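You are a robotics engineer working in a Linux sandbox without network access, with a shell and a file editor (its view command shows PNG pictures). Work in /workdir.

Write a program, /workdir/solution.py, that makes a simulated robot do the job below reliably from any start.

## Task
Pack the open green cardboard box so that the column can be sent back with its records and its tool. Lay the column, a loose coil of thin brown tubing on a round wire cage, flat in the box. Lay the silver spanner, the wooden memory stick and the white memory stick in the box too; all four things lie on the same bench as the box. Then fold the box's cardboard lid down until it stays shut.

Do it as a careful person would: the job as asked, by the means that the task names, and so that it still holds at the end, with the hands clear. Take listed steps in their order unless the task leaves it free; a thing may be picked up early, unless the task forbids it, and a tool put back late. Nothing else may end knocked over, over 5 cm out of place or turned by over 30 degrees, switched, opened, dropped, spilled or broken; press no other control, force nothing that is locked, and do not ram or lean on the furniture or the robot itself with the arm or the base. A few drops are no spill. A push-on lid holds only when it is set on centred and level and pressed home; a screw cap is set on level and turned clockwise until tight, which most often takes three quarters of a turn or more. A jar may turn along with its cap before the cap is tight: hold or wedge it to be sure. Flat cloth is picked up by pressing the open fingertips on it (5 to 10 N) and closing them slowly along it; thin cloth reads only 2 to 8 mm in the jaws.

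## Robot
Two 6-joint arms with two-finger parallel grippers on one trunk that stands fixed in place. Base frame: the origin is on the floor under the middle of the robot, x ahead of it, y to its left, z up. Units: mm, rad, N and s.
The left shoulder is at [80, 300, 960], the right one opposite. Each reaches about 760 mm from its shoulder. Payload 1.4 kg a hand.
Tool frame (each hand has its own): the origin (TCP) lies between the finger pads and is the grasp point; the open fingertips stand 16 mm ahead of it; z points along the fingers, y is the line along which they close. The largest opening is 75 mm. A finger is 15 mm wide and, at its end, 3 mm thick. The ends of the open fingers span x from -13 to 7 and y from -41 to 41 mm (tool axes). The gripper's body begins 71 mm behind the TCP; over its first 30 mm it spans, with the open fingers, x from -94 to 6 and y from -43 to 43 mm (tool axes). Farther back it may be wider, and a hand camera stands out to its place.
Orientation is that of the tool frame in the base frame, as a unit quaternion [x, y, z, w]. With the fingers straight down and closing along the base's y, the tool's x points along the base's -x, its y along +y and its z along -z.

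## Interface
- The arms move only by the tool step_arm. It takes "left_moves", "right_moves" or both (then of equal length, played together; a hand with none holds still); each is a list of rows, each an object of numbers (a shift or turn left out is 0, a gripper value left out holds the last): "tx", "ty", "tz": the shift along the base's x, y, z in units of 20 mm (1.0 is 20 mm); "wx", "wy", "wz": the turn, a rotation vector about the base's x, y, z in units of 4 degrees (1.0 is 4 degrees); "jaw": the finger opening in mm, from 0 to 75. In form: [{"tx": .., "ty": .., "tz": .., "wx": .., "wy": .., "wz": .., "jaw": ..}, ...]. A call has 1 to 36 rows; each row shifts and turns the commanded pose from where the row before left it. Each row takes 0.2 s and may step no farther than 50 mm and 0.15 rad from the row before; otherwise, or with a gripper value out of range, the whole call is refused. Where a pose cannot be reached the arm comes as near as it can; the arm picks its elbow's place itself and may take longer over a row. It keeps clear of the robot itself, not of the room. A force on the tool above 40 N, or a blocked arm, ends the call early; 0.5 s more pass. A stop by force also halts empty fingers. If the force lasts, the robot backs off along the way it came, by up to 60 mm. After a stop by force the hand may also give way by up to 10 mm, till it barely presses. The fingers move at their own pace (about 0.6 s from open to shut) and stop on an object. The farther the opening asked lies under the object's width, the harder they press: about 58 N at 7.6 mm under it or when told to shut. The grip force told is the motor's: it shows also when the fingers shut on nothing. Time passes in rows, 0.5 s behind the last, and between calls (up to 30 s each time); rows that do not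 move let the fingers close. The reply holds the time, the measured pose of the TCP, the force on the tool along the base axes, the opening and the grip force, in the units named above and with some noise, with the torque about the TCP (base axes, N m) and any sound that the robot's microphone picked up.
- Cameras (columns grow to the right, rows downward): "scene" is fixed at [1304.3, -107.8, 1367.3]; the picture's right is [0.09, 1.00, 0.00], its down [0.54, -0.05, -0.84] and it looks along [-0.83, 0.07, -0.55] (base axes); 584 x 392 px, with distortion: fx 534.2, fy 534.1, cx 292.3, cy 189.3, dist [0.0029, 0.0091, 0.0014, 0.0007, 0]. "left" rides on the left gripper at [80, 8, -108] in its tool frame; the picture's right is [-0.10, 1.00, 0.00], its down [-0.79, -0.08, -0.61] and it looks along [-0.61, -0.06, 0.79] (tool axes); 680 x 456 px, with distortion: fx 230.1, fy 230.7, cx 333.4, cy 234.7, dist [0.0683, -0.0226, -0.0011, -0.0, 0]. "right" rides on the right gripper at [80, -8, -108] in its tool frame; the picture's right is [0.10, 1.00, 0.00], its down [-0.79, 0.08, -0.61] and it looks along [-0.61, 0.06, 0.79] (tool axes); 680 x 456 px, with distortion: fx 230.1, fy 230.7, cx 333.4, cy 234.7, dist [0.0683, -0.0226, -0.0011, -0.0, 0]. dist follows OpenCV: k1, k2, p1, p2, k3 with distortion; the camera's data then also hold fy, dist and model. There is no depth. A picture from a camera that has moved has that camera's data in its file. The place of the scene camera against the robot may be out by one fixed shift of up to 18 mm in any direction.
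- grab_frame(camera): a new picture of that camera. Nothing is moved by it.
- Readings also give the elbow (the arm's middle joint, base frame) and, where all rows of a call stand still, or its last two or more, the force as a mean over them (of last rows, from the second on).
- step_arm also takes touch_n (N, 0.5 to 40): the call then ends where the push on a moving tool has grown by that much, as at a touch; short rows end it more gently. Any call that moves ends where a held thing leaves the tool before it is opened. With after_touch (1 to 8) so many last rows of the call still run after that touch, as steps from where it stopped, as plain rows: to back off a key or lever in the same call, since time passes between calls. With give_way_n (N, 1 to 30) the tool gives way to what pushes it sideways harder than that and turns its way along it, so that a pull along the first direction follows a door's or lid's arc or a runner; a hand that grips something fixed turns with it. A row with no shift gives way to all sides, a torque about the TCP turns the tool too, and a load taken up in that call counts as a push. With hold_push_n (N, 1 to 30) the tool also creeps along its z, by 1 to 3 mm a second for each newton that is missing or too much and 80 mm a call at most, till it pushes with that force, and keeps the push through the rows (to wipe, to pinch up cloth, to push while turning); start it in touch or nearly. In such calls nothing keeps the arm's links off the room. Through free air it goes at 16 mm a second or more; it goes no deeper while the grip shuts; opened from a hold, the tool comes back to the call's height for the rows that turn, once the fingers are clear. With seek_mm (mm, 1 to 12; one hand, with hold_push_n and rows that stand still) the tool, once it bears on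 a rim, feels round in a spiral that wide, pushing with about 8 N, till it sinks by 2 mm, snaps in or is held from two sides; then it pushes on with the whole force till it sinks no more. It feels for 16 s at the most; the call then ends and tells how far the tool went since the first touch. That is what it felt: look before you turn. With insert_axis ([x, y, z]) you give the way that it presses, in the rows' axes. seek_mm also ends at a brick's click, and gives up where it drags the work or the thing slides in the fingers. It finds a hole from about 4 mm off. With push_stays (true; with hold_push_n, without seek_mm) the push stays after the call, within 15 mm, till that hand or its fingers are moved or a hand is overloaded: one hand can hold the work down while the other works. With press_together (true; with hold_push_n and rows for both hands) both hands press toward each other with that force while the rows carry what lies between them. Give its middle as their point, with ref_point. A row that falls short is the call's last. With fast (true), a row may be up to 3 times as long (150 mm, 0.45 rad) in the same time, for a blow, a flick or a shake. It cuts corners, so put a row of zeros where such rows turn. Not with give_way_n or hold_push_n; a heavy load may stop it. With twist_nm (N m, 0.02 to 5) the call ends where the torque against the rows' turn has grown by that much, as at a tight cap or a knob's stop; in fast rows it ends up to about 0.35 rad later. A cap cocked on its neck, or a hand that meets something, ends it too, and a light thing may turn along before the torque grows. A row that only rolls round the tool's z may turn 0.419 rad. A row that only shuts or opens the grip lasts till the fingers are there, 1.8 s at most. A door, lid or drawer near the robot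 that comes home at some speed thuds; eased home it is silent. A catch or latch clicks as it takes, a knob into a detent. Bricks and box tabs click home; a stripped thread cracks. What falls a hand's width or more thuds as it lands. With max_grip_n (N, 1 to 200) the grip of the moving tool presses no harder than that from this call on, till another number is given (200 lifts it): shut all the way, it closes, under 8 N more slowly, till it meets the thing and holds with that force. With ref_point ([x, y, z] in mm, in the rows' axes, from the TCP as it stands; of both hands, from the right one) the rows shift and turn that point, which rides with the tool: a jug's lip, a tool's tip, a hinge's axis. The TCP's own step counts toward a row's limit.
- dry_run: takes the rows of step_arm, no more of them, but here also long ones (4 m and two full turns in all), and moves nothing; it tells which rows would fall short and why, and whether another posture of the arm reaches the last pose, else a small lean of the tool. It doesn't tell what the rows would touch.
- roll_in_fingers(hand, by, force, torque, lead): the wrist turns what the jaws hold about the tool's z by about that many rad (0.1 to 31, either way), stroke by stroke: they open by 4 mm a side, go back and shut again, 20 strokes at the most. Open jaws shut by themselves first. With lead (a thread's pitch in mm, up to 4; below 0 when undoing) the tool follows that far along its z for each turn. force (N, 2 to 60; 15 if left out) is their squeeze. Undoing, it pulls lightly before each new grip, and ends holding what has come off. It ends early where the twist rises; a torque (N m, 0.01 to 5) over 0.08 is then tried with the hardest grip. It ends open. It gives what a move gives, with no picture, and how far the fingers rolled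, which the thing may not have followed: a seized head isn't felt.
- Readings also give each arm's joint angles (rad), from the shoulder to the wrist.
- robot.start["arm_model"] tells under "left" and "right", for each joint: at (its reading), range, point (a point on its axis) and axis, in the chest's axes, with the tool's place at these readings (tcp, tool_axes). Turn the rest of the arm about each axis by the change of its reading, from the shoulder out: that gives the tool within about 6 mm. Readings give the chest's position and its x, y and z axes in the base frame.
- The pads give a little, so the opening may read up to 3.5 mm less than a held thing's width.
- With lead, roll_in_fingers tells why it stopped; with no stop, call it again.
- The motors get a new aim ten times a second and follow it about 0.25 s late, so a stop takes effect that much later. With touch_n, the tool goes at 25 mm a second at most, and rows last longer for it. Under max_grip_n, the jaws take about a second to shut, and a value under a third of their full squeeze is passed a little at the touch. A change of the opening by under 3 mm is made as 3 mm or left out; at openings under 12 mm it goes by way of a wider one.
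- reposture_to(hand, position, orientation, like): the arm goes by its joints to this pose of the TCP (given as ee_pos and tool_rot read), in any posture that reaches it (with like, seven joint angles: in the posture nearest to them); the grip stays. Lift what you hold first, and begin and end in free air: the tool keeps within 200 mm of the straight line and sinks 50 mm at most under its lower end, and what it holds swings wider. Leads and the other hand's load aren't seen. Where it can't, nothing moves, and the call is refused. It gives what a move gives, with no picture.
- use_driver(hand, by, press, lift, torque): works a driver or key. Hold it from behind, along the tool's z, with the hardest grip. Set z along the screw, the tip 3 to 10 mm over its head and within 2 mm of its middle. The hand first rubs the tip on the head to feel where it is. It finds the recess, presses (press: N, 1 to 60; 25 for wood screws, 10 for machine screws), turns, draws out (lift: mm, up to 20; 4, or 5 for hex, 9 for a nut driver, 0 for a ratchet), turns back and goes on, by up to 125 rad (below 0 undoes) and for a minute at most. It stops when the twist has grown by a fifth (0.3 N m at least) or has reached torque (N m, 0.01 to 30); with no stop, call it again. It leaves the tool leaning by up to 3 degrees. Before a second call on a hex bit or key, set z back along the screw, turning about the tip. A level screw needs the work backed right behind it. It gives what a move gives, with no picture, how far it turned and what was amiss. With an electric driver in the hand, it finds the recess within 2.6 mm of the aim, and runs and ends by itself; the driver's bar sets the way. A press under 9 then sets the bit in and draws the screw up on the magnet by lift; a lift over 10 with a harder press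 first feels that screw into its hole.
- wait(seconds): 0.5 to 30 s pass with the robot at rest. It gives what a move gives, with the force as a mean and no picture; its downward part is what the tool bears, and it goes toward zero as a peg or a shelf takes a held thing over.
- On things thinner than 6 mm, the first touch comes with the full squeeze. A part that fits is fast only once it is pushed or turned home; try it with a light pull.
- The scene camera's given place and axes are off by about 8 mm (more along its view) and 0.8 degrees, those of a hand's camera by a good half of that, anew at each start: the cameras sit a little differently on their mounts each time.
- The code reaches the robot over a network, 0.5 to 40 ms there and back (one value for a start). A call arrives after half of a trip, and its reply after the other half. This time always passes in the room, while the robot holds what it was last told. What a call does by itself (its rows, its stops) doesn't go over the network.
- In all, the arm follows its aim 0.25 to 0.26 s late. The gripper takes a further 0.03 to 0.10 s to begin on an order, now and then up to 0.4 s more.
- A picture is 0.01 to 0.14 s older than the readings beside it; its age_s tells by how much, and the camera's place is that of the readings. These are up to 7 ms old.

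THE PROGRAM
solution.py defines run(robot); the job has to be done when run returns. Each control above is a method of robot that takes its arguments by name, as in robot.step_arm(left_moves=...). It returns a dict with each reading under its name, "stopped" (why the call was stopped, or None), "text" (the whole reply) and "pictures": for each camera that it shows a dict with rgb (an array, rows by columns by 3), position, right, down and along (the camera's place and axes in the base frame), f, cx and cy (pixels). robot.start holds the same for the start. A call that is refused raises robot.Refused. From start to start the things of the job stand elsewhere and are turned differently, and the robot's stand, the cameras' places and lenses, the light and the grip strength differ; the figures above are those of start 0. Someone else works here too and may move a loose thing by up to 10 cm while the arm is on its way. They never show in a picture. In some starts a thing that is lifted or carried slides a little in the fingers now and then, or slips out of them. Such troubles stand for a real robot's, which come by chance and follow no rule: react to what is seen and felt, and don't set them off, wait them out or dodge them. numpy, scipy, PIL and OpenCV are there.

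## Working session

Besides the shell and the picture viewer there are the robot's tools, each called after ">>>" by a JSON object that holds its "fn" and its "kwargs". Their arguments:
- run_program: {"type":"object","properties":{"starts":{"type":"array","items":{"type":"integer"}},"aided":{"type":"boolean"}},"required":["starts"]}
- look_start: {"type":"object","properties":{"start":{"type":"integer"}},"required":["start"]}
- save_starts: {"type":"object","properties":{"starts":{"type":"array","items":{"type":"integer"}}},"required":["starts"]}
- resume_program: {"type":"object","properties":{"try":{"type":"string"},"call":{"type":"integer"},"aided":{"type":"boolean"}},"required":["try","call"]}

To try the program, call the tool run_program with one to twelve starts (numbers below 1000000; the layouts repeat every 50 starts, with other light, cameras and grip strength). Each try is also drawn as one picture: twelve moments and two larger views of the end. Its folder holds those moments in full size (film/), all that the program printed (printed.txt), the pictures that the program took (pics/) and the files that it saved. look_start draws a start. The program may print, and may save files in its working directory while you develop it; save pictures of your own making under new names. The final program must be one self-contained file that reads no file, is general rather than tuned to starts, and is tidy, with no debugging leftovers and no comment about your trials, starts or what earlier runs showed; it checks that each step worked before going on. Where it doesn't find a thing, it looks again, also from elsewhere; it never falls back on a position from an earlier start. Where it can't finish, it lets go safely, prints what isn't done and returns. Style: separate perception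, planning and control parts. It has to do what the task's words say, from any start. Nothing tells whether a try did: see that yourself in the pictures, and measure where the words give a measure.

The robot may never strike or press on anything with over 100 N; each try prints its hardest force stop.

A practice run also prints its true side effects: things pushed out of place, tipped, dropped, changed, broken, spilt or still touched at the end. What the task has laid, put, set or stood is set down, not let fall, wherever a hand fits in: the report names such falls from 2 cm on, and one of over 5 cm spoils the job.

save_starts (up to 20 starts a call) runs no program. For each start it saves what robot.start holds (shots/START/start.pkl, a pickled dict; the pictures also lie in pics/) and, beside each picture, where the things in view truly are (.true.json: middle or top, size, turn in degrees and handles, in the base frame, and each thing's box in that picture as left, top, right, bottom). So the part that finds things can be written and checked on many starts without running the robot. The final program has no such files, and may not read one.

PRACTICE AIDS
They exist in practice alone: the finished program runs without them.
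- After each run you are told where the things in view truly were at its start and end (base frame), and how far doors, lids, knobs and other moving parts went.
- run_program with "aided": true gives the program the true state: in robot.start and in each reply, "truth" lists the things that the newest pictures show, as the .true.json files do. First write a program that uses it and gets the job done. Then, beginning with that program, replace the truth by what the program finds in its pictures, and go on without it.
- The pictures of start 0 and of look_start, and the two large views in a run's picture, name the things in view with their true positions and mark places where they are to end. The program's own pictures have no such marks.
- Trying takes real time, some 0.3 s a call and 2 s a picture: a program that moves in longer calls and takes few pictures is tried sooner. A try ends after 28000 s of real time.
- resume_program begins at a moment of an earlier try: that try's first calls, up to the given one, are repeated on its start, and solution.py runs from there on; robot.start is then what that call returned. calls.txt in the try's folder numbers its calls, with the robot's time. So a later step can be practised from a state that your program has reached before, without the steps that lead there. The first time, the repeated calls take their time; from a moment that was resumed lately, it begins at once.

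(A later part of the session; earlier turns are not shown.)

```bash
cd /workdir; cat src/m_job.py
```

```text
# ======================================================================================
# The job
# ======================================================================================

ATTEMPTS = 6
GRIP_FORCE, EMPTY_JAW = 30.0, 1.2
PLAIN_LIKENESS = 0.58                   # what is seen less plainly gets a close look before the box is moved for it
HOPELESS = 70.0                         # the cost of a stage from which on the hand does not fit in
SIDES, OTHER = {"left": 1, "right": -1}, {"left": "right", "right": "left"}
SEEK_ORDER = (COLUMN, WOODEN_STICK, SPANNER, WHITE_STICK)       # the plainest first: what is known is not mistaken
LOOKOUTS = ((420, 130), (620, 330), (400, 400), (680, 130), (560, 500))     # x, and y toward the hand's side
WHOLE_HAND = np.array([(-10, 0, -15, 45), (-44, 0, -80, 65), (-44, 0, -150, 45), (70, 0, -114, 35)], float)


class Unfinished(Exception):
    """The job cannot be finished."""


class Job:
    def __init__(self, robot):
        self.rng = np.random.default_rng(0)
        self.link, self.eyes = Link(robot), Eyes(robot.start)
        self.arms = {hand: Arm(hand, self.link, self.eyes.calibration) for hand in HANDS}
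        self.front = 0.0                        # the x of the bench's edge
        self.things, self.loads = {}, {}        # things that lie somewhere, by kind; things that are held, by hand
        self.mistaken = []                      # things that a close look did not find
        self.left_in_box = {}                   # for kinds that last left the fingers inside the box: whether they were set down
        self.way_home = np.zeros(4)             # what has to be added to the box's pose to undo its slides
        self.to_do = [f"the {kind.name} is not in the box" for kind in KINDS] + ["the lid is not shut"]
        self.remarks = []

    def run(self):
        self.persist(self.survey)
        for kind in KINDS:
            self.persist(self.pack, kind)
            self.to_do.pop(0)
        self.persist(self.put_box_back)
        self.persist(self.shut_lid)
        self.to_do.pop(0)

    def give_up(self):
        """Leaves nothing in the hands, the box in its place and the arms out of the way."""
        for step in (self.put_load_back, self.put_box_back):
            with suppress(Unfinished):
                self.persist(step)
        self.recover()

    def persist(self, step, *arguments):
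        for _ in range(ATTEMPTS):
            try:
                return step(*arguments)
            except Setback as setback:
                reason = str(setback)
                print("Setback:", reason)
                self.recover()
        raise Unfinished(reason)

    # ---- what is where

    @property
    def box(self):
        return self.eyes.box

    @property
    def kinematics(self):
        return {hand: arm.kinematics for hand, arm in self.arms.items()}

    @property
    def world(self):
        return World(self.box, list(self.things.values()), self.front, Box(*astuple(self.box) + self.way_home))

    def body(self, hand, jaw):
        other, load = self.arms[OTHER[hand]], self.loads.get(hand)
        other_balls = arm_balls(other.kinematics, other.angles, WHOLE_HAND)
        return Body(self.arms[hand].kinematics, self.world, jaw, load and load.balls, other_balls)

    def view(self, camera, picture=None):
        loads = {hand: load.balls for hand, load in self.loads.items()}
        return self.eyes.view(camera, picture or self.link.picture(camera), self.link.reading, loads)

    def look_at_scene(self, guesses=()):
        """A view from the fixed camera, by which the box is followed; guesses are poses that it may have come to."""
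        view, before = self.view("scene"), self.world
        if not self.eyes.track_box(view, guesses):
            raise Setback("the box is not to be seen")
        self.things = {thing.kind: thing for thing in before.with_box(self.box).things}
        return view

    def look_from(self, hand):
        view = self.view(hand)
        self.eyes.follow_box(view)
        return view

    def spot(self, kind, views, area):
        """Looks for a thing in views; whether it was found."""
        world = self.world.without(kind)
        world.things += [thing for thing in self.mistaken if thing.kind is kind]
        thing = find_thing(kind, views, world, area, self.rng)
        if thing is not None:
            self.things[kind] = thing
        return thing is not None

    def survey(self):
        """Finds the box, learns from it how the arms and cameras truly stand, and finds the things."""
        views = [self.look_at_scene()] + [self.look_from(hand) for hand in HANDS]
        for hand, arm in self.arms.items():
            earlier = [arm.angles]
            while len(earlier) < 3 or (len(earlier) < 6 and self.eyes.calibration.doubt(hand, arm.read_angles) > 2.5):
                points = self.box.world(corners(*[(-half, half) for half in BOX_HALF], [RIM_Z + 8]))
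                views.append(self.peer(hand, points, 330, 30 * DEG, earlier=earlier))
                earlier.append(arm.angles)
            self.park(hand)
        views[0] = self.look_at_scene()
        for view in views:
            view.pose = self.eyes.calibration.camera_pose(view)
        self.front = bench_front(views, self.box)
        for kind in SEEK_ORDER:
            self.spot(kind, views, BENCH_AREA)

    def peer(self, hand, points, distance, steepness=55 * DEG, near=None, earlier=()):
        """Brings a hand's camera to where it sees the points, and gives its view."""
        arm, calibration = self.arms[hand], self.eyes.calibration
        self.park(OTHER[hand])
        mount, near = calibration.mount(hand, calibration.mean), arm.angles if near is None else near
        self.travel(hand, plan_look(self.body(hand, WIDE_OPEN), mount, points, distance, steepness, near, earlier, self.rng), WIDE_OPEN)
        self.look_at_scene()
        return self.look_from(hand)

    def inspect(self, kind, reach, hand=None, near=None):
        """Looks closely for a thing within reach of where it should be, if need be from two sides; whether it was found."""
        thing, earlier = self.things[kind], []
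        hand = hand or ("left" if thing.centre[1] > 0 else "right")
        points = thing_balls(kind)[:, :3] @ thing.frame[1].T + thing.centre + 5 * UP
        for distance in (170, 220):
            view = self.peer(hand, points, distance + kind.size[0] / 3, near=near, earlier=earlier)
            if self.spot(kind, [view], around(self.things[kind].centre, reach + kind.size[0] / 2)):
                return True
            earlier.append(self.arms[hand].angles)
        self.mistaken.append(self.things.pop(kind))
        return False

    def seek(self, kind):
        """Looks for a thing near where it was, else anywhere on the bench, else from other places; whether it was found."""
        views = [self.look_at_scene()] + [self.look_from(hand) for hand in HANDS]
        loose = [each for each in SEEK_ORDER if each in self.things and (each is kind or not self.box.holds(self.things[each].centre))]
        seen = [each for each in loose if self.spot(each, views, around(self.things[each].centre, 120 + each.size[0] / 2))]
        if kind in seen or (kind in self.things and self.inspect(kind, 120)) or self.spot(kind, views, BENCH_AREA):
            return True
        for hand in sorted(HANDS, reverse=kind is not COLUMN):
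            for x, y in ((self.box.x, self.box.y * SIDES[hand]), *LOOKOUTS):
                view = self.peer(hand, corners((x - 50, x + 50), np.array([y - 50, y + 50]) * SIDES[hand], [FLOOR_Z + 5]), 260)
                if self.spot(kind, [view], BENCH_AREA):
                    return True
        self.mistaken.clear()
        return False

    # ---- moving about

    def travel(self, hand, goal, jaw=None, halt=False):
        """Brings an arm to joint angles, or with halt to the last roomy place before them. The opening changes on the way."""
        arm = self.arms[hand]
        body = self.body(hand, max(arm.jaw, jaw or 0))
        path = plan_path(body, arm.goal, goal, self.rng)
        if path is None:
            raise Setback(f"there is no free way for the {hand} arm")
        path = resample(path, 5)[1:]
        gaps = body.clearance(path)
        if halt:
            roomy = (gaps >= min(gaps.max(), 28)) & (arm.kinematics.forward(path)[0][:, 2] > RIM_Z - 10)
            path, gaps = (values[:np.flatnonzero(roomy).max(initial=0) + 1] for values in (path, gaps))
        jaws = None if jaw is None else np.where(np.arange(len(path)) < np.argmax(np.minimum(gaps, 50)), arm.jaw, jaw)
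        arm.follow(path, np.clip(0.55 * ndimage.minimum_filter1d(gaps, 5), SLOW, FAST), jaws)

    def reach(self, hand, pose, jaw=None, halt=False):
        """Brings a hand to a pose, with the other one out of its way."""
        self.park(OTHER[hand])
        goal, room = self.arms[hand].kinematics.solve(*pose)
        if room < -0.02:
            raise Setback(f"a place is out of the {hand} arm's reach")
        self.travel(hand, goal, jaw, halt)

    def approach(self, hand, pose, jaw=None):
        """Brings a hand near to a pose at the box and gives the views from there; makes sure that the box has not been moved."""
        before = self.box
        self.reach(hand, pose, jaw, halt=True)
        views = [self.look_at_scene(), self.look_from(hand)]
        if np.any(np.abs(np.subtract(astuple(before), astuple(self.box))) > [12, 12, 4 * DEG, 5 * DEG]):
            raise Setback("the box has been moved")
        return views

    def park(self, hand):
        arm, side = self.arms[hand], SIDES[hand]
        goal = arm.kinematics.inverse(np.array([340.0, 450 * side, 970]), tool_rotation(-0.35 * side, 0.25))[0]
        if sweep(goal - arm.goal) > 60:
            self.travel(hand, goal, None if hand in self.loads else WIDE_OPEN)

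    def recover(self):
        """After a setback: notes what has left the fingers, and gets the empty hands out of the way."""
        for hand, arm in self.arms.items():
            with suppress(Setback):
                if hand in self.loads and arm.jaw < EMPTY_JAW:
                    self.release(hand)
                if arm.pose[0][2] < FLOOR_Z + CAGE_HEIGHT + 2 * FINGER_TIP:
                    arm.glide(hover(arm.goal_pose))
                if hand not in self.loads:
                    self.park(hand)

    # ---- the things

    def pack(self, kind):
        """Gets a thing to lie in the box, from wherever it is. One that has fallen in is laid anew if it can be taken."""
        if not self.loads:
            if not self.seek(kind):
                if kind in self.left_in_box:
                    return self.remarks.append(f"The {kind.name} went into the box and is nowhere else, but it is hidden.")
                raise Setback(f"the {kind.name} is not to be found")
            inside = self.box.holds(self.things[kind].centre)
            if inside and self.left_in_box.get(kind):
                return self.check_packed(kind)
            if (inside or self.things[kind].likeness < PLAIN_LIKENESS) and not self.inspect(kind, 40):
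                raise Setback(f"the {kind.name} is not where it was seen")
            slots = column_slots(self.kinematics, self.world, self.rng) if kind is COLUMN else {None: 0}
            stage = plan_stage(self.kinematics, self.world, kind, slots, self.rng)
            if inside and stage.cost > HOPELESS:
                return self.remarks.append(f"The {kind.name} fell into the box and lies where no hand fits in.")
            if stage.box.lid > self.box.lid + 5 * DEG:
                self.swing_lid(stage.box.lid)
            self.slide_box(stage.box)
            self.pick(stage.hand, kind, stage.slot)
        hand, = self.loads
        self.lay(hand)
        return self.check_packed(kind, hand)

    def check_packed(self, kind, hand=None):
        if not (self.inspect(kind, 40, hand) and self.box.holds(self.things[kind].centre)):
            raise Setback(f"the {kind.name} is not seen lying in the box")

    def release(self, hand, set_down=False):
        """Opens the fingers, and takes their load to lie below where it last was."""
        arm, load = self.arms[hand], self.loads.pop(hand)
        centre, rot = chained(arm.pose, load.hold)
        inside = self.box.holds(centre)
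        centre[2] = (FLOOR_Z if inside else BENCH_Z) + load.kind.size[2] / 2
        self.things[load.kind] = Thing(load.kind, centre, np.arctan2(rot[1, 0], rot[0, 0]))
        self.left_in_box.pop(load.kind, None)
        if inside:
            self.left_in_box[load.kind] = set_down
        arm.open(min(max(arm.jaw, load.kind.grip_width) + RELEASE, WIDE_OPEN))

    def aim_at(self, hand, kind, slot):
        """Brings the open hand over a thing and makes sure that it still lies there; gives the plan for it."""
        kinematics = self.arms[hand].kinematics
        plan = first = plan_transfer(kinematics, self.world, kind, self.rng, slot)
        for again in (False, True):
            before = self.things[kind]
            if not self.inspect(kind, 110, hand, kinematics.inverse(*hover(grasp_pose(before, plan.grasp)[0], 2))[0]):
                raise Setback(f"the {kind.name} is not where it was seen")
            thing = self.things[kind]
            plan = plan_transfer(kinematics, self.world, kind, self.rng, slot, plan)
            if plan.cost > first.cost + 15:
                raise Setback(f"the {kind.name} lies less handily than it did")
            self.reach(hand, hover(grasp_pose(thing, plan.grasp)[0]), grasp_opening(thing, plan.grasp))
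            error = misplacement(thing, [self.look_at_scene(), self.look_from(hand)], self.world.without(kind), self.rng)
            if error is not None:
                across = turn(2, plan.grasp[0] - grasp_skew(thing, plan.grasp))[:, 1]       # from here this is seen best
                self.things[kind] = replace(thing, centre=thing.centre + across * (across @ error))
            if error is not None or (again and np.linalg.norm(thing.centre - before.centre) < 10):
                return plan
        raise Setback(f"the {kind.name} keeps being moved")

    def pick(self, hand, kind, slot):
        arm, plan = self.arms[hand], self.aim_at(hand, kind, slot)
        pose, hold = grasp_pose(self.things[kind], plan.grasp)
        arm.glide(hover(pose))
        if kind is COLUMN:
            arm.glide(pose)
            arm.settle()
        else:
            arm.touch_down(pose, 6)
        arm.grip(GRIP_FORCE)
        if arm.jaw < EMPTY_JAW:
            raise Setback(f"the fingers have missed the {kind.name}")
        self.loads[hand] = Load(kind, hold, pose, plan.lay, slot)
        del self.things[kind]
        if not 0.7 * kind.grip_width < arm.jaw < kind.grip_width + 5:
            self.release(hand)
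            raise Setback(f"the fingers have not got a good hold of the {kind.name}")
        arm.glide(hover(pose), 8)
        self.check_grip(hand)

    def check_grip(self, hand):
        if self.arms[hand].jaw < EMPTY_JAW:
            raise Setback(f"the {self.loads[hand].kind.name} has slipped out")

    def lay(self, hand):
        arm, load = self.arms[hand], self.loads[hand]
        self.look_at_scene()
        load.lay = plan_lay(arm.kinematics, self.world, load, self.rng)
        views = self.approach(hand, hover(lay_pose(self.box, load.kind, load.hold, load.lay)[0]))
        self.check_grip(hand)
        if load.kind is COLUMN:
            load.hold = column_hold(views, arm.pose, load.hold)
            load.lay = plan_lay(arm.kinematics, self.world, load, self.rng)
        load.tried += (load.lay,)
        self.set_down(hand, lay_pose(self.box, load.kind, load.hold, load.lay)[0])

    def set_down(self, hand, pose):
        arm = self.arms[hand]
        self.reach(hand, hover(pose))
        self.check_grip(hand)
        arm.touch_down(pose, 3)
        self.release(hand, set_down=arm.jaw > EMPTY_JAW)
        arm.glide(hover(pose))

    def put_load_back(self):
        for hand, load in list(self.loads.items()):
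            self.set_down(hand, load.source)

    # ---- the box and its lid

    def slide_box(self, goal):
        if np.hypot(goal.x - self.box.x, goal.y - self.box.y) > 15 or abs(goal.yaw - self.box.yaw) > 5 * DEG:
            for leg in plan_legs(self.kinematics, self.world, goal, self.rng)[0]:
                self.slide_leg(*leg)

    def slide_leg(self, hand, grip, goal):
        arm, before = self.arms[hand], self.box
        self.approach(hand, chained(self.box.frame, grip), SLIDE_OPENING)
        self.reach(hand, chained(self.box.frame, grip), SLIDE_OPENING)
        arm.settle()
        try:
            arm.grip(GRIP_FORCE)
            frames = [between(self.box, goal, share).frame for share in np.linspace(0, 1, 30)[1:]]
            arm.follow(arm.kinematics.inverse(*chained(tuple(map(np.array, zip(*frames))), grip))[0], SLOW)
            arm.settle()
        finally:
            arm.open(SLIDE_OPENING)
            self.look_at_scene([replace(goal, lid=before.lid), between(before, goal, 0.5), before])
            self.way_home[:3] += np.subtract(astuple(before), astuple(self.box))[:3]
        if np.hypot(goal.x - self.box.x, goal.y - self.box.y) > 30 or abs(goal.yaw - self.box.yaw) > 12 * DEG:
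            raise Setback("the box has not come along")

    def put_box_back(self):
        for _ in range(3):
            self.look_at_scene()
            if np.hypot(*self.way_home[:2]) < 30 and abs(self.way_home[2]) < 15 * DEG:
                return
            self.slide_box(self.world.home)
        raise Setback("the box does not go back to its place")

    def swing_lid(self, angle):
        before = self.box
        plans = {hand: plan_swing(arm.kinematics, self.world, angle, self.rng) for hand, arm in self.arms.items()}
        hand = min(plans, key=lambda each: plans[each][1])
        arm, choice = self.arms[hand], plans[hand][0]
        _, pose, jaw = swing_steps(self.box, angle, choice, 2)[0]
        self.approach(hand, backed_off(pose), jaw)
        _, poses, jaws = zip(*swing_steps(self.box, angle, choice, 40))
        self.reach(hand, backed_off(poses[0]), jaw)
        try:
            arm.glide(poses[0])
            arm.follow(arm.kinematics.inverse(*map(np.array, zip(*poses)))[0], 9, jaws)
            arm.settle()
        finally:
            arm.glide(backed_off(arm.goal_pose))
            self.look_at_scene([replace(self.box, lid=lid) for lid in {0, max(angle, before.lid), before.lid}])

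    def shut_lid(self):
        self.look_at_scene()
        if self.box.lid > LID_NEARLY_SHUT:
            self.swing_lid(LID_LET_GO)
        for hand in HANDS:
            self.park(hand)
        self.look_at_scene()
        if self.box.lid > 2 * DEG:
            raise Setback("the lid stands ajar")


def run(robot):
    job = Job(robot)
    try:
        job.run()
        print("The box is packed and shut.", *job.remarks)
    except Unfinished as reason:
        job.give_up()
        print(f"Not finished, as {reason}:", "; ".join(job.to_do))
```

```bash
cd /workdir; cat src/h_lid.py src/i_stage.py src/j_look.py
```

```text
# ======================================================================================
# Planning: how to handle the lid
# ======================================================================================

LID_WIDE, LID_LET_GO = 98 * DEG, 6 * DEG
LID_APPROACH = 50.0
ACROSS_LID = np.array([[0, 0, 1], [1, 0, 0], [0, 1, 0]], float)     # the tool closes along the lid's normal


def lid_pose(box, choice):
    """Choices (place round the edge, inset, spin, flip, tilt, twist) as tool poses with the lid between the fingers."""
    place, inset, spin, flip, tilt, twist = np.moveaxis(choice, -1, 0)
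    x = np.clip(place * 3, -1, 1) * (BOX_HALF[0] - inset)
    y = LID_LENGTH - inset - np.maximum(np.abs(place) * 3 - 1, 0) * 75
    origin, lid = box.lid_frame()
    rot = lid @ turn(2, spin) @ ACROSS_LID @ turn(2, np.pi * (flip < 0)) @ turn(0, tilt) @ turn(2, twist)
    return np.stack([x, y, 0 * x], -1) @ lid.T + origin - 4 * rot[..., 2], rot


def backed_off(pose, by=LID_APPROACH):
    return pose[0] - by * pose[1][..., 2], pose[1]


def lid_gaps(kinematics, world, q, jaw):
    """The fingers' least gap to the lid, the fingers' to all else, and that of the rest of the arm."""
    count = 2 * len(FINGER_BALLS)
    centres, radii = arm_balls(kinematics, q, hand_balls(jaw))
    to_lid = lid_distance(world.box, centres) - radii
    to_rest = np.minimum(world_gaps(world, centres, radii, lid=False), centres[..., 2] - BENCH_Z - radii)
    return to_lid[:, :count].min(1), to_rest[:, :count].min(1), np.minimum(to_lid, to_rest)[:, count:].min(1)


def steps_cost(kinematics, steps, cost, budget=90):
    """Adds the worst cost over steps (world, pose, opening, gap wanted between fingers and lid, and all else)."""
    solved = [kinematics.solve(*pose) for _, pose, *_ in steps]
    q, room = (np.array(part) for part in zip(*solved))
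    cost = cost + shortfall(room.min(0), 0.25) + 40 * np.maximum(np.abs(np.diff(q, axis=0)).max((0, 2)) - 0.6, 0)
    worth = cost < budget
    worst = np.zeros(worth.sum())
    for (world, _, jaw, lid_gap, other_gap), angles in zip(steps, q):
        to_lid, to_rest, arm = lid_gaps(kinematics, world, angles[worth], np.broadcast_to(jaw, cost.shape)[worth])
        here = shortfall(to_rest, other_gap) + shortfall(arm, 25)
        worst = np.maximum(worst, here + (shortfall(to_lid, lid_gap) if lid_gap else 0))
    cost[worth] += worst
    cost[~worth] += 200
    return cost


def lid_inset(local):
    """How far inside the lid's side edges and free edge points in its frame are."""
    return np.minimum(BOX_HALF[0] - np.abs(local[..., 0]), LID_LENGTH - local[..., 1])


def swing_steps(box, angle, choice, count):
    """Choices (flip, then place, inset, spin, tilt, twist, opening at the start and at the end) as (box, pose, opening)."""
    steps = []
    for share in np.linspace(0, 1, count):
        now = choice[..., 1:7] + share * (choice[..., 7:] - choice[..., 1:7])
        there = replace(box, lid=box.lid + share * (angle - box.lid))
        steps.append((there, lid_pose(there, np.concatenate([now[..., :3], choice[..., :1], now[..., 3:5]], -1)), now[..., 5]))
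    return steps


def plan_swing(kinematics, world, angle, rng):
    """How the open fingers, one on either side of the lid, can lead it down; and the cost of that."""
    def cost(choice):
        folds = swing_steps(world.box, angle, choice, 6)
        hold = np.inf
        for box, (p, rot), jaw in folds:
            origin, lid = box.lid_frame()
            for side in (0.5, -0.5):
                tip = p + 12 * rot[..., 2] + side * jaw[:, None] * rot[..., 1]
                hold = np.minimum(hold, lid_inset((tip - origin) @ lid))
        steps = [(replace(world, box=box), pose, jaw, 5, 5) for box, pose, jaw in folds]
        first, last = steps[0], steps[-1]
        steps = [(first[0], backed_off(first[1]), first[2], 8, 10), *steps,
                 (last[0], backed_off(last[1]), last[2], 5, 5)]
        ends = [(backed_off(pose, LID_APPROACH - FINGER_TIP)[0] - box.lid_frame()[0]) @ box.lid_frame()[1] for box, pose, _ in (folds[0], folds[-1])]
        out = -np.maximum(*map(lid_inset, ends))
        wander = np.abs(choice[:, 1] - choice[:, 7])
        return steps_cost(kinematics, steps, shortfall(hold, 18) + shortfall(out, 5) + 30 * wander ** 2 + choice[:, 6] / 30 + choice[:, 12] / 10)

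    low, high = [-1, 10, -4, -0.9, -0.9, 14], [1, 35, 1, 0.9, 0.9, WIDE_OPEN]
    low, high = np.r_[-1, low, low], np.r_[1, high, high]
    samples = rng.uniform(low, high, (20000, 13))
    samples[:, 7] = np.clip(samples[:, 1] + rng.normal(size=len(samples)) * 0.1, -1, 1)
    for spin, place in ((3, 1), (9, 7)):
        samples[:, spin] = -np.pi / 2 * (1 + np.clip(samples[:, place] * 3, -1, 1)) + rng.normal(size=len(samples)) * 0.6
    samples[:, [4, 5, 10, 11]] *= rng.random((len(samples), 1))
    return refine(cost, np.clip(samples, low, high), low, high, rng, rounds=22, shrink=0.88)


# ======================================================================================
# Planning: where the box has to stand, and how to slide it there
# ======================================================================================

SLIDE_OPENING = 56.0
FIRM_STAND = 105.0                      # how far behind the bench's edge the box's centre is to stay
WORK_DEPTH = 385.0                      # behind so deep a strip of the bench stands other equipment
HAND_ROOM = 50.0                        # what a hand needs between a thing and the box
HANDY_X = 500.0                         # here the arms reach best into the box
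TURNS = np.array([0, 20, -20, 35, -35, 55, -55, 75, -75, 100, -100]) * DEG


def between(first, last, share):
    return Box(*(a + share * (b - a) for a, b in zip(astuple(first), astuple(last))))


def wall_pose(box, choice):
    """Choices (wall, place along it, flip, pitch) as tool poses with the top of a wall between the fingers."""
    wall, place, flip, pitch = np.moveaxis(choice, -1, 0)
    wall, half = np.round(wall), BOX_HALF - CARD / 2
    x, y = np.where(wall, wall, place) * half[0], np.where(wall, place, -1) * half[1]
    heading = box.yaw + np.pi / 2 * wall + np.pi * (flip < 0)
    return box.world(np.stack([x, y, 0 * x + RIM_Z - 10], -1)), tool_rotation(heading, pitch)


def plan_slide(kinematics, world, goal, rng):
    """A grip on a wall or on the lid (a pose in the box's frame) by which the hand can slide the box to the goal; and its cost."""
    boxes = [between(world.box, replace(goal, lid=world.box.lid), share) for share in np.linspace(0, 1, 4)]

    def best(pose_of, low, high):
        def cost(choice):
            steps = [(World(box, []), pose_of(box, choice), SLIDE_OPENING, 20, 20) for box in boxes]
            return steps_cost(kinematics, steps, (steps[0][1][0][:, 2] - RIM_Z + 10) / 25)

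        choice, least = refine(cost, rng.uniform(low, high, (1500, len(low))), low, high, rng, rounds=6)
        return chained(inverted(world.box.frame), pose_of(world.box, choice)), least

    return min(best(wall_pose, [-1.49, -0.85, -1, -25 * DEG], [1.49, 0.85, 1, 65 * DEG]),
               best(lid_pose, [-1, 18, -np.pi, -1, 0, 0], [1, 18, np.pi, 1, 0, 0]), key=lambda pair: pair[1])


def plan_legs(arms, world, goal, rng, halvings=2):
    """Slides (hand, grip, place) that bring the box to the goal, and their cost; a hard one is split in two."""
    plans = {hand: plan_slide(kinematics, world, goal, rng) for hand, kinematics in arms.items()}
    hand = min(plans, key=lambda each: plans[each][1])
    legs, cost = [(hand, plans[hand][0], goal)], plans[hand][1]
    if cost > 10 and halvings and abs(goal.yaw - world.box.yaw) > 25 * DEG:
        midway = between(world.box, replace(goal, lid=world.box.lid), 0.5)
        first, first_cost = plan_legs(arms, world, midway, rng, halvings - 1)
        second, second_cost = plan_legs(arms, replace(world, box=midway), goal, rng, halvings - 1)
        if first_cost + second_cost + 5 < cost:
            return first + second, first_cost + second_cost + 5
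    return legs, cost


def free_place(world, wanted, kind):
    """The place nearest to the wanted one to which the box can slide freely, leaving room to take a thing; or None."""
    edge = np.linspace(-1, 1, 13)
    rim = np.vstack([corners(edge, (-1, 1), [0]), corners((-1, 1), edge, [0])]) * [*BOX_HALF, 1] + (BENCH_Z + 3) * UP
    shares = np.linspace(0, 1, 15)
    shifts = corners(np.arange(-150, 61, 10), np.arange(-120, 121, 10), [0])
    swept = np.array([between(world.box, wanted, share).world(rim) for share in shares])
    swept = swept + shifts[:, None, None] * shares[:, None, None]
    blocked = swept[..., 0].max((1, 2)) > max(world.front + WORK_DEPTH, swept[0, 0, :, 0].max() + 3)
    blocked |= wanted.x + shifts[:, 0] < min(world.front + FIRM_STAND, world.box.x)
    for thing in world.things:
        if not world.box.holds(thing.centre):
            gaps = thing_distance(thing, swept).min(2)
            blocked |= gaps.min(1) < min(16, gaps[0, 0] - 3)
            blocked |= gaps[:, -1] < (HAND_ROOM if thing.kind is kind else min(HAND_ROOM, gaps[0, 0]))
    free = shifts[~blocked]
    if not len(free):
        return None
    x, y, _ = free[np.argmin(np.linalg.norm(free, axis=1))]
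    return replace(wanted, x=wanted.x + x, y=wanted.y + y)


def stands(world, kind):
    """Ways in which the box could stand, each with the effort of getting it so and back; the least first."""
    box, home, side = world.box, world.home, np.sign(world.thing(kind).centre[1])
    places = [(box, 0)]
    for x, y in ((box.x - 20, box.y), (max(HANDY_X, world.front + FIRM_STAND), 40 * side)):
        for place in filter(None, (free_place(world, Box(x, y, box.yaw + angle, box.lid), kind) for angle in TURNS)):
            turns, shift = abs(place.yaw - box.yaw), np.hypot(place.x - box.x, place.y - box.y)
            if turns > 0 or shift > 25:
                places.append((place, 6 + (turns + abs(place.yaw - home.yaw) - abs(box.yaw - home.yaw)) / (25 * DEG) + shift / 60))
    wide = [(replace(place, lid=LID_WIDE), effort + 4) for place, effort in places if box.lid < LID_WIDE - 8 * DEG]
    return sorted(places + wide, key=lambda pair: pair[1])


def slide_cost(arms, world, goal, rng):
    if astuple(goal)[:3] == astuple(world.box)[:3]:
        return 0
    return plan_legs(arms, replace(world, box=replace(world.box, lid=goal.lid)), goal, rng)[1]


@dataclass
class Stage:
    box: Box
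    hand: str
    slot: tuple
    cost: float


def plan_stage(arms, world, kind, slots, rng):
    """The best stand of the box, hand and slot for laying a thing; slots maps each to a cost that it brings later."""
    alone = replace(world.without(kind), box=replace(world.box, x=world.box.x + 2000))
    reach = {hand: best_grasps(kinematics, alone, world.thing(kind), rng)[1] for hand, kinematics in arms.items()}
    hands = [hand for hand in arms if reach[hand] < min(reach.values()) + 8]
    best = Stage(world.box, hands[0], next(iter(slots)), np.inf)
    for box, effort in stands(world, kind):
        for hand in hands:
            for slot, later in slots.items():
                if effort + later + reach[hand] + 5 < best.cost:
                    cost = effort + later + plan_transfer(arms[hand], world.with_box(box), kind, rng, slot).cost
                    if cost < best.cost:
                        stage = Stage(box, hand, slot, cost + 0.5 * slide_cost(arms, world, box, rng))
                        best = min(best, stage, key=lambda each: each.cost)
    return best


def column_slots(arms, world, rng):
    """Both ends of the box as slots for the column, each with the cost of laying the spanner beside it."""
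    slots, spanner = dict.fromkeys(((-1, -0.5), (0.5, 1)), 0), world.thing(SPANNER)
    if spanner is not None and not world.box.holds(spanner.centre):
        for slot in slots:
            centre = world.box.world(np.array([np.mean(slot) * (BOX_HALF[0] - CAGE_OUTER), 0, FLOOR_Z + CAGE_HEIGHT / 2]))
            later = replace(world, things=[*world.without(COLUMN).things, Thing(COLUMN, centre)])
            slots[slot] = plan_stage(arms, later, SPANNER, {None: 0}, rng).cost
    return {slot: cost - min(slots.values()) for slot, cost in slots.items()}


# ======================================================================================
# Planning: where to look from
# ======================================================================================

def plan_look(body, mount, points, distance, steepness, near, earlier, rng):
    """Angles from which the hand's camera has points in plain view, from about a distance and steeply enough.

    They are like the near angles and unlike the earlier ones."""
    kin = body.kinematics

    def cost(q):
        tool = kin.forward(q)
        eye, axes = chained(tool, mount)
        local = (points - eye[:, None]) @ axes
        x, y = np.moveaxis(np.arctan2(local[..., :2], local[..., 2:]), -1, 0)
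        total = 150 * np.mean(np.maximum(np.abs(x) - 0.8, 0) ** 2 + np.maximum(np.abs(y + 0.3) - 0.35, 0) ** 2, 1)
        total += (4 * np.linalg.norm(local.mean(1), axis=1) / distance - 4) ** 2 + sweep(q - near) / 150
        total += 60 * np.maximum(steepness - np.arcsin(unit(eye - points.mean(0))[:, 2]), 0) ** 2 + shortfall(-tool[1][:, 2, 2], 0.4)
        total += 20 * np.mean(np.any([rays_hit(solid, eye[:, None], points, 1) for solid in card_solids(body.world.box)], 0), 1)
        total += sum(10 * np.exp(-np.sum((q - other) ** 2, 1) / 0.6) for other in earlier)
        worth = total <= np.percentile(total, 30)
        total[worth] += 3 * shortfall(body.clearance(q[worth]), 50)
        return total + 100 * ~worth

    low, high = kin.low + 0.2, kin.high - 0.2
    low[0], high[0] = -1.3, 1.3
    samples = np.vstack([rng.uniform(low, high, (5000, 6)), np.clip(near + rng.normal(size=(1000, 6)) * 0.3, low, high)])
    return refine(cost, samples, low, high, rng, rounds=10)[0]
```

```bash
cd /workdir; cat src/k_control.py dev/dbg.py dev/logs.py dev/build.sh
```

```text
# ======================================================================================
# Control
# ======================================================================================

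TRAIL = np.array([0.15, 0.8, 0.45, 0.33, 0.3, 0.3]) * DEG       # how far a moving joint trails its aim
ROW_KEYS, ROW_UNITS = ("tx", "ty", "tz", "wx", "wy", "wz"), np.repeat([20.0, 4 * DEG], 3)
ROW_LIMITS, CALL_ROWS = (48.0, 0.145), 36
SLOW, FAST = 6.0, 28.0                                          # mm a row
HELD_UP = 24.0                                                  # so far off its path, the hand has met something


class Setback(Exception):
    """A step did not work; it may at another try."""


class Link:
    """The robot and its latest reading."""

    def __init__(self, robot):
        self.robot, self.reading = robot, robot.start

    def picture(self, camera):
        return self.robot.grab_frame(camera=camera)["pictures"][camera]

    def step(self, hand, rows, **options):
        """Plays rows; gives the reason why they were stopped, or None."""
        try:
            self.reading = self.robot.step_arm(**{hand + "_moves": rows}, **options)
        except self.robot.Refused as refusal:
            raise Setback(f"a move was refused: {refusal}") from refusal
        return self.reading["stopped"]


class Arm:
    """Moves one arm along paths of true joint angles, and makes up for the lag of its soft joints."""

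    def __init__(self, hand, link, calibration):
        self.hand, self.link, self.calibration = hand, link, calibration
        self.nominal = calibration.nominal[hand]
        self.start_anew()

    def start_anew(self):
        self.aim = read_pose(self.link.reading, self.hand)      # the pose that the robot has been told
        self.wanted = self.read_angles                          # the read angles that this is meant to bring
        self.way, self.bias = np.zeros(6), np.zeros(6)          # each joint's last direction, and its lasting error

    @property
    def read_angles(self):
        return self.nominal.inverse(*read_pose(self.link.reading, self.hand))[0]

    @property
    def angles(self):
        return self.read_angles + self.calibration.offsets(self.hand)

    @property
    def kinematics(self):
        return self.calibration.kinematics(self.hand)

    @property
    def pose(self):
        return self.kinematics.forward(self.angles)

    @property
    def goal(self):
        return self.wanted + self.calibration.offsets(self.hand)

    @property
    def goal_pose(self):
        return self.kinematics.forward(self.goal)

    @property
    def jaw(self):
        return self.link.reading[self.hand + "_gripper_width"]

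    @property
    def miss(self):
        """From where the TCP should be to where it is."""
        return self.nominal.forward(self.read_angles)[0] - self.nominal.forward(self.wanted)[0]

    def play(self, rows, **options):
        stopped = self.link.step(self.hand, rows, **options)
        if stopped:
            self.start_anew()
            raise Setback(f"the {self.hand} arm was {stopped}")

    def send(self, path, jaws=None):
        """Plays a row for each of the path's points; a row that would be too long is split."""
        rows, aim, way, wanted = [], self.aim, self.way, self.wanted
        for k, q in enumerate(path - self.calibration.offsets(self.hand)):
            way, wanted = np.clip(way + (q - wanted) / TRAIL, -1, 1), q
            lead = np.clip(q + way * TRAIL + self.bias, self.nominal.low + 0.01, self.nominal.high - 0.01)
            p, rot = self.nominal.forward(lead)
            step = np.array([p - aim[0], log_rot(rot @ aim[1].T)])
            parts = int(np.max(np.linalg.norm(step, axis=1) / ROW_LIMITS)) + 1
            row = dict(zip(ROW_KEYS, (step.ravel() / ROW_UNITS / parts).tolist()))
            rows += [row if jaws is None else dict(row, jaw=float(np.clip(jaws[k], 0, WIDE_OPEN)))] * parts
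            aim = p, rot
        for first in range(0, len(rows), CALL_ROWS):
            self.play(rows[first:first + CALL_ROWS])
        self.aim, self.way, self.wanted = aim, way, wanted

    def correct(self):
        self.bias = np.clip(self.bias + 0.6 * (self.wanted - self.read_angles), -2 * DEG, 2 * DEG)

    def follow(self, path, pace, jaws=None, correcting=True):
        """Follows a path at a pace given for each point; the slower it goes, the more often it is corrected."""
        path = np.vstack([self.goal, path])
        pace = np.broadcast_to(pace, len(path) - 1)
        p, rot = self.kinematics.forward(path)
        turns = np.linalg.norm(log_rot(rot[1:] @ transposed(rot[:-1])), axis=1)
        time = np.r_[0, np.cumsum(np.maximum(np.linalg.norm(np.diff(p, axis=0), axis=1) / pace, turns / np.minimum(pace / 160, 0.1)) + 1e-6)]
        at = np.linspace(0, time[-1], int(time[-1]) + 2)[1:]
        points = np.column_stack([np.interp(at, time, joint) for joint in path.T])
        calls = np.cumsum(1 / np.interp(np.interp(at, time[1:], pace), (SLOW, 14, 22), (3, 5, 34))).astype(int)
        for call in np.unique(calls):
            self.send(points[calls == call], None if jaws is None else np.interp(at[calls == call], time[1:], jaws))
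            if correcting and np.linalg.norm(self.miss) > HELD_UP:
                self.wanted, self.bias = self.read_angles, 0.5 * self.bias
                raise Setback(f"the {self.hand} arm is held up")
            if correcting:
                self.correct()

    def glide(self, pose, pace=SLOW, correcting=True):
        """Moves the TCP along a straight line."""
        p, rot = self.goal_pose
        shares = np.linspace(0, 1, 21)[1:, None]
        path, room = self.kinematics.solve(p + shares * (pose[0] - p), exp_rot(shares * log_rot(pose[1] @ rot.T)) @ rot)
        if room.min() < -0.03:
            raise Setback(f"a place is out of the {self.hand} arm's reach")
        self.follow(path, pace, correcting=correcting)

    def settle(self, within=2.0):
        for _ in range(4):
            if np.linalg.norm(self.miss) > within:
                self.send(self.goal[None])
                self.correct()

    def touch_down(self, pose, beyond):
        """Comes to a pose at which the hand or its load meets the ground, and leans on that a little."""
        self.glide((pose[0] + 7 * way_out(pose[1]), pose[1]))
        self.settle()
        self.glide(pose, 4, correcting=False)
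        self.glide((pose[0] - beyond * UP, pose[1]), 4, correcting=False)

    def open(self, opening):
        self.play([{"jaw": float(opening)}])

    def grip(self, force):
        self.play([{"jaw": 0.0}], max_grip_n=force)




# ---- development tracing
import pickle, time, traceback
np.set_printoptions(precision=1, suppress=True, linewidth=220)
NAMES = {COLUMN: 'capillary column', SPANNER: '10 mm spanner', WOODEN_STICK: 'wooden memory stick', WHITE_STICK: 'white memory stick'}
D = type('D', (), dict(th={}, job=None, log=[], npic=0, ncall=0, fresh=set()))
def note(r):
    for t in r.get('truth') or []:
        n = t['name'] + ('T' if 'top' in t else ''); D.th[n] = t
def tbox():
    l, b = D.th.get('column box lid'), D.th.get('column box')
    if l is None or b is None: return None
    return Box(b['centre'][0], b['centre'][1], b['yaw'] * DEG, l['now'] * DEG)
def tt(kind):
    t = D.th.get(NAMES[kind])
    return t and Thing(kind, np.array(t['centre'], float), (t['yaw'] + (0 if 'spanner' in t['name'] else 90)) * DEG)
def P(*a): print(f"[{D.job.link.reading['t']:5.0f} c{D.ncall} p{D.npic}]", *a, file=open('trace.txt', 'a'))
def _picture(self, camera):
    r = self.robot.grab_frame(camera=camera); note(r); D.npic += 1; D.ncall += 1
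    D.log.append((camera, r['pictures'][camera], {k: v for k, v in self.reading.items() if k not in ('pictures', 'text', 'truth', 'arm_model')},
                  dict(D.th), D.job.eyes.calibration.mean.copy(), D.job.eyes.calibration.cov.copy(), dict(D.job.loads), dict(D.job.things)))
    return r['pictures'][camera]
Link.picture = _picture
_step = Link.step
def step(self, hand, rows, **o):
    D.ncall += 1
    s = _step(self, hand, rows, **o)
    if self.reading.get('heard'): P('HEARD', self.reading['heard'])
    if 'short' in self.reading['text']: P('SHORT', [l for l in self.reading['text'].split('\n') if 'short' in l])
    return s
Link.step = step
_settle = Eyes.settle
def settle(self, view, fit):
    ok = _settle(self, view, fit); b, t = self.box, tbox()
    e = '' if t is None else np.array([b.x - t.x, b.y - t.y, wrap(b.yaw - t.yaw) / DEG, (b.lid - t.lid) / DEG])
    x = '' if view.camera == 'scene' else f'off {self.calibration.offsets(view.camera) / DEG} doubt {self.calibration.doubt(view.camera, view.angles[view.camera]):.1f}'
    if view.camera != 'scene' or not ok or fit.surprise > 12: P(f'   fit {view.camera} {"ok " if ok else "BAD"} n{fit.count} {fit.share:.2f} s{fit.surprise:.0f} err', e, x)
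    return ok
Eyes.settle = settle
_find_thing = find_thing
def find_thing(kind, views, world, area, rng):
    th = _find_thing(kind, views, world, area, rng); t, tb = tt(kind), tbox(); e = ''
    if th is not None and t is not None and tb is not None:
        e = f'err {(th.centre - world.box.world(tb.local(t.centre)))[:2]} yaw {wrap(th.yaw - t.yaw) / DEG:.0f}'
    P(f'   spot {kind.name} {[v.camera[0] for v in views]} {th.likeness if th else 0:.2f}', None if th is None else th.centre[:2], e)
    return th
_misplacement = misplacement
def misplacement(*a):
    r = _misplacement(*a); P('   is_there', r); return r
def traced(cls, name, after=None):
    f = getattr(cls, name)
    def g(self, *a, **k):
        if not after: P(name, *[x.name if isinstance(x, Kind) else (np.array([x.x, x.y, x.yaw / DEG, x.lid / DEG]) if isinstance(x, Box) else x) for x in a if not isinstance(x, (np.ndarray, list)) and not (isinstance(x, tuple) and isinstance(x[0], np.ndarray))])
        r = f(self, *a, **k)
        if after: P('  ', name, after(self))
        return r
    setattr(cls, name, g)
for n in ('survey', 'pack', 'pick', 'lay', 'slide_leg', 'swing_lid', 'recover', 'shut_lid'): traced(Job, n)
def st(a): return f"{a.hand} p {a.pose[0]} miss {a.miss} F {a.link.reading[a.hand + '_ft_force']} jaw {a.jaw}"
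for n in ('touch_down', 'grip', 'open', 'settle'): traced(Arm, n, st)
_correct = Arm.correct
def correct(self):
    if np.linalg.norm(self.miss) > 10: P('   BIGMISS', st(self))
    _correct(self)
Arm.correct = correct
_travel = Job.travel
def travel(self, hand, goal, jaw=None, halt=False):
    t0 = self.link.reading['t']; _travel(self, hand, goal, jaw, halt); a = self.arms[hand]
    P(f'   travel {st(a)} clear {self.body(hand, a.jaw).clearance(a.angles):.0f} {self.link.reading["t"] - t0:.0f}s')
Job.travel = travel
_pt = plan_transfer
_ps = plan_stage
def show(name, fmt):
    f = globals()[name]
    def g(*a, **k):
        import sys
        r = f(*a, **k)
        if sys._getframe(1).f_code.co_name in ('pack', 'aim_at', 'lay', 'slide_box', 'swing_lid', '<dictcomp>'): P('  ', name, fmt(r))
        return r
    globals()[name] = g
show('plan_transfer', lambda r: f'{r.grasp_cost:.0f}+{r.lay_cost:.0f} grasp {r.grasp[:3] / DEG} {r.grasp[3]:.2f} lay {r.lay[:2]} {r.lay[2:] / DEG}')
show('plan_stage', lambda r: f'{r.hand} {r.slot} {r.cost:.0f}')
show('plan_legs', lambda r: f'{r[1]:.0f} {[(l[0], l[1][0]) for l in r[0]]}')
show('plan_swing', lambda r: f'{r[1]:.0f} {np.round(r[0], 2).tolist()}')
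show('plan_lay', lambda r: f'{r[:2]} {r[2:] / DEG}')
_Job_init = Job.__init__
_persist = Job.persist
_sb = Setback.__init__
Setback.__init__ = lambda self, m: (P('SETBACK', m), _sb(self, m))[1]
def init(self, robot):
    note(robot.start); _Job_init(self, robot); D.job = self
Job.__init__ = init
_run = run
def run(robot):
    t0 = time.time()
    try: _run(robot)
    except Exception: P(traceback.format_exc()); print('CRASH', traceback.format_exc()[-300:])
    for e in D.log: e[1]['rgb'] = cv2.imencode('.png', np.ascontiguousarray(e[1]['rgb']))[1]
    def plain(o): return {(k.name if isinstance(k, Kind) else k): ((v.kind.name, v.hold) if isinstance(v, Load) else (v.centre, v.yaw)) for k, v in o.items()}
    pickle.dump(([(*e[:6], plain(e[6]), plain(e[7])) for e in D.log], robot.start), open('log.pkl', 'wb'))
    P(f'real {time.time() - t0:.0f}s cpu {time.process_time():.0f}s')
from lib import *
import pickle,glob,sys
NAMES = {COLUMN: 'capillary column', SPANNER: '10 mm spanner', WOODEN_STICK: 'wooden memory stick', WHITE_STICK: 'white memory stick'}
BYNAME={k.name:k for k in KINDS}
def tbox(th):
    l, b = th.get('column box lid'), th.get('column box')
    return Box(b['centre'][0], b['centre'][1], b['yaw'] * DEG, l['now'] * DEG)
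def tt(th,kind):
    t = th.get(NAMES[kind])
    return t and Thing(kind, np.array(t['centre'], float), (t['yaw'] + (0 if 'spanner' in t['name'] else 90)) * DEG)
class Run:
    def __init__(s,name):
        s.dir='/workdir/runs/'+name;s.log,s.start=pickle.load(open(s.dir+'/log.pkl','rb'))
    def rgb(s,n): return cv2.imdecode(s.log[n-1][1]['rgb'],1)
    def view(s,n,after=True):
        cam,pic,reading,th,mean,cov,loads,things=s.log[n-1]
        if after and n<len(s.log): mean,cov=s.log[n][4:6]
        E=Eyes(s.start);E.calibration.mean,E.calibration.cov=mean.copy(),cov.copy();E.mount_known=set(HANDS);E.box_known=True
        for c,p,*_ in s.log[:n]:
            if c==cam and ('white' not in p):
                p['white']=bench_colour(dict(p,rgb=cv2.imdecode(p['rgb'],1)))
            if c==cam and p['white'] is not None: E.whites[cam]=p['white']
        L={h:Load(BYNAME[k],hold,None,None,None).balls for h,(k,hold) in loads.items()}
        s.E,s.th,s.things=E,th,{BYNAME[k]:Thing(BYNAME[k],*v) for k,v in things.items()}
        return E.view(cam,dict(pic,rgb=s.rgb(n)),reading,L)
def sheet(ims,cols,path,scale=1):
    h=max(i.shape[0] for i in ims);w=max(i.shape[1] for i in ims)
    ims=[np.pad(i,((0,h-i.shape[0]),(0,w-i.shape[1]),(0,0))) for i in ims]
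    ims+=[0*ims[0]]*(-len(ims)%cols)
    im=np.vstack([np.hstack(ims[k:k+cols]) for k in range(0,len(ims),cols)])
    cv2.imwrite(path,cv2.resize(im,None,fx=scale,fy=scale,interpolation=cv2.INTER_AREA)[...,::-1])
if __name__=='__main__':
    r=Run(sys.argv[1]);ims=[]
    for n in sys.argv[2:]:
        im=r.rgb(int(n)).copy();cv2.putText(im,n,(5,20),0,.7,(255,255,0),2);ims.append(im)
    sheet(ims,2 if len(ims)<=4 else 3,'/workdir/view/s.png',1 if len(ims)<=4 else .75)
#!/bin/bash
cd /workdir; cat src/[a-z]*.py > dev/lib.py
if [ -n "$1" ]; then cat dev/lib.py $1 > solution.py; else cp dev/lib.py solution.py; fi
```

```bash
cd /workdir; head -60 runs/019_start50/trace.txt; cd dev; OMP_NUM_THREADS=1 python logs.py 019_start50 1 4 8 10 12 14
```

```text
[    0 c0 p0] survey
[    0 c2 p2]    fit left ok  n58 0.88 s0 err [-0.7 -2.5  0.1  0.4] off [-0.  -0.  -0.  -0.2 -0.3  0.7] doubt 3.6
[    0 c3 p3]    fit right ok  n55 0.80 s1 err [-0.6 -3.3  0.1  0.4] off [ 0.1 -0.  -0.  -1.1 -1.4 -1.2] doubt 5.1
[    3 c4 p3]    travel right p [ 338.2 -450.2  971.1] miss [-1.8 -0.2  1.2] F [0.5, 0.3, -1.1] jaw 75.1 clear 104 3s
[    7 c5 p3]    travel left p [407.5 146.5 942.7] miss [0.1 0.2 0.1] F [5.2, 1.3, 0.1] jaw 75.1 clear 50 4s
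[    7 c7 p5]    fit left ok  n118 0.91 s0 err [-0.4 -3.5  0.1  0.4] off [-0.  -0.   0.  -0.2 -0.4  0.6] doubt 1.9
[    9 c8 p5]    travel left p [396.2 124.3 919.6] miss [-0.2  0.9  0.1] F [4.4, 0.7, -0.8] jaw 75.1 clear 56 2s
[    9 c10 p7]    fit left ok  n121 0.91 s0 err [-0.3 -3.7  0.1  0.4] off [-0.  -0.1 -0.1  0.  -0.4  0.6] doubt 1.6
[   15 c11 p7]    travel left p [341.3 450.3 969.2] miss [ 1.3  0.3 -0.8] F [3.0, 0.1, -1.7] jaw 75.1 clear 102 6s
[   20 c12 p7]    travel right p [ 430.8 -198.6  947. ] miss [-0.6  0.2 -4.1] F [1.1, -2.1, 2.1] jaw 75.1 clear 94 6s
[   20 c14 p9]    fit right ok  n114 0.72 s4 err [ -0.6  -0.6   0.4 -80.4] off [-0.3 -0.1 -0.3 -1.  -2.3 -1.6] doubt 2.7
[   25 c15 p9]    travel right p [ 454.4 -135.   969.8] miss [-0.2  0.3  1.7] F [-0.1, -1.3, -2.1] jaw 75.1 clear 97 5s
[   25 c17 p11]    fit right ok  n102 0.70 s4 err [ -0.4   0.3   0.6 -80.4] off [-0.5 -0.4 -0.1 -0.5 -2.3 -2.1] doubt 2.2
[   29 c18 p11]    travel right p [ 339.  -448.8  971.4] miss [-1.   1.2  1.4] F [5.8, -2.5, 3.1] jaw 75.1 clear 100 4s
[   29 c19 p12]    spot column ['s', 'l', 'r', 'l', 'l', 'r', 'r'] 0.57 [661.1 278.1] err [ 3.7 -0.9] yaw -1
[   29 c19 p12]    spot wooden memory stick ['s', 'l', 'r', 'l', 'l', 'r', 'r'] 0.73 [ 512.  -304.1] err [-0.5  0.4] yaw 0
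[   29 c19 p12]    spot spanner ['s', 'l', 'r', 'l', 'l', 'r', 'r'] 0.76 [ 617.9 -279.4] err [-2.3 -1. ] yaw -0
[   29 c19 p12]    spot white memory stick ['s', 'l', 'r', 'l', 'l', 'r', 'r'] 0.85 [ 516.9 -452.7] err [-3.1 -2.2] yaw 2
[   29 c19 p12] pack column
[   29 c21 p14]    fit left ok  n66 0.99 s2 err [ -0.2   0.5   0.6 -80.7] off [ 0.2 -0.1 -0.1  0.2 -0.4  0.6] doubt 3.2
[   29 c22 p15]    fit right ok  n80 0.90 s3 err [ -0.3   0.4   0.6 -80.7] off [-0.6 -0.4  0.1 -0.3 -2.6 -2.3] doubt 3.0
[   29 c22 p15]    spot column ['s', 'l', 'r'] 0.63 [661.2 278.5] err [ 3.5 -0.5] yaw -4
[   29 c22 p15]    spot wooden memory stick ['s', 'l', 'r'] 0.71 [ 511.9 -305.2] err [-0.6 -0.7] yaw -0
[   29 c22 p15]    spot spanner ['s', 'l', 'r'] 0.83 [ 618.8 -281.5] err [-1.4 -3. ] yaw 1
[   29 c22 p15]    spot white memory stick ['s', 'l', 'r'] 0.82 [ 517.6 -452. ] err [-2.3 -1.6] yaw 0
[   29 c22 p15]    plan_stage left (0.5, 1) 9
[   29 c22 p15] swing_lid 1.710422666954443
[   29 c22 p15]    plan_swing 24 [0.25, 0.49, 14.76, -3.16, 0.23, -0.09, 42.51, 0.45, 12.57, -2.56, 0.09, 0.27, 15.88]
[   29 c22 p15]    plan_swing 27 [0.88, 0.24, 18.55, -1.72, 0.32, -0.45, 50.47, 0.35, 29.52, -3.06, -0.35, -0.28, 26.18]
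[   70 c23 p15] HEARD thud
[   70 c23 p15]    travel left p [424.5  41.1 850.5] miss [-2.3  3.1 -4.6] F [1.1, -0.1, 0.1] jaw 43.0 clear 23 41s
[   70 c25 p17]    fit left ok  n94 0.72 s4 err [ 0.1  0.6 -0.4  0.2] off [ 0.4  0.  -0.   0.1 -0.3  0.9] doubt 1.5
[   74 c28 p17]    travel left p [404.2  -9.6 861.6] miss [-0.   0.5 -0.2] F [-1.2, 2.9, 3.8] jaw 43.0 clear 6 3s
[   92 c45 p17]    settle left p [ 518.   149.2 1024.3] miss [ 0.5 -0.2 -0.4] F [5.5, -2.3, 1.7] jaw 16.0
[   96 c50 p18]    plan_legs 40 [('right', array([131.8, -87.4, 852.7]))]
[   96 c50 p18] slide_leg right [599.7 -24.6 -21.4  98. ]
[  100 c51 p18]    travel left p [339.2 449.  967.4] miss [-0.8 -1.  -2.6] F [-1.8, -2.5, -2.1] jaw 74.7 clear 102 4s
[  106 c52 p18]    travel right p [ 734.6 -182.4  933.4] miss [ 1.  -0.6 -1.6] F [-5.5, 0.7, 2.0] jaw 56.0 clear 36 7s
[  106 c54 p20]    fit right ok  n67 0.64 s11 err [ 0.5 -0.7  0.3  1. ] off [-0.4 -0.   0.1 -0.5 -2.2 -1.9] doubt 1.9
[  111 c58 p20] SETBACK the right arm is held up
[  111 c58 p20] recover
[  121 c62 p20]    travel right p [ 338.5 -449.2  970.9] miss [-1.6  0.8  0.9] F [4.1, 0.1, -0.4] jaw 75.1 clear 103 10s
[  121 c62 p20] pack column
[  121 c64 p22]    fit left ok  n58 1.00 s3 err [ 0.5 -0.3  0.2  0.3] off [ 0.4  0.1 -0.   0.1 -0.2  0.9] doubt 2.9
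[  121 c65 p23]    fit right ok  n80 0.81 s2 err [ 0.4 -0.6  0.3  0.2] off [-0.5 -0.1  0.1 -0.5 -2.3 -2. ] doubt 2.7
[  121 c65 p23]    spot column ['s', 'l', 'r'] 0.61 [662.4 276.5] err [ 2.4 -1.1] yaw -4
[  121 c65 p23]    spot wooden memory stick ['s', 'l', 'r'] 0.69 [ 511.1 -305.3] err [-0.5 -0.3] yaw 1
[  121 c65 p23]    spot spanner ['s', 'l', 'r'] 0.82 [ 618.  -281.8] err [-1.5 -2.2] yaw 1
[  121 c65 p23]    spot white memory stick ['s', 'l', 'r'] 0.81 [ 516.3 -452. ] err [-2. -1.] yaw 0
[  121 c65 p23]    plan_stage left (0.5, 1) 9
[  121 c65 p23] swing_lid 1.710422666954443
[  121 c65 p23]    plan_swing 24 [0.58, 0.59, 15.35, -3.12, 0.2, 0.11, 53.62, 0.58, 18.98, -2.83, -0.15, -0.02, 14.0]
[  121 c65 p23]    plan_swing 31 [0.55, 0.52, 11.46, -3.14, 0.08, -0.02, 52.49, 0.57, 32.01, -3.21, -0.16, -0.16, 39.32]
[  156 c66 p23]    travel left p [435.8  15.7 855.5] miss [-0.5  2.7 -1.7] F [-1.8, 3.4, 4.4] jaw 53.6 clear 28 36s
[  156 c68 p25]    fit left ok  n69 0.64 s1 err [ 0.5 -0.4  0.2  0.4] off [ 0.4  0.1  0.   0.  -0.3  0.9] doubt 1.7
[  158 c69 p25]    travel left p [431.4  -2.7 862.4] miss [ 0.7 -0.5  1.5] F [-0.1, 1.0, 2.4] jaw 53.6 clear 23 1s
[  174 c82 p25]    settle left p [535.3 133.2 989.2] miss [-0.1 -0.1  0.5] F [-2.2, -0.2, -2.5] jaw 14.8
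[  178 c87 p26]    plan_legs 37 [('right', array([132. , -87. , 852.6]))]
[  178 c87 p26] slide_leg right [619.4 -31.6 -19.7  98. ]
[  183 c88 p26]    travel left p [340.6 450.5 968.7] miss [ 0.7  0.5 -1.3] F [-5.7, -3.6, -2.8] jaw 75.1 clear 102 4s
```

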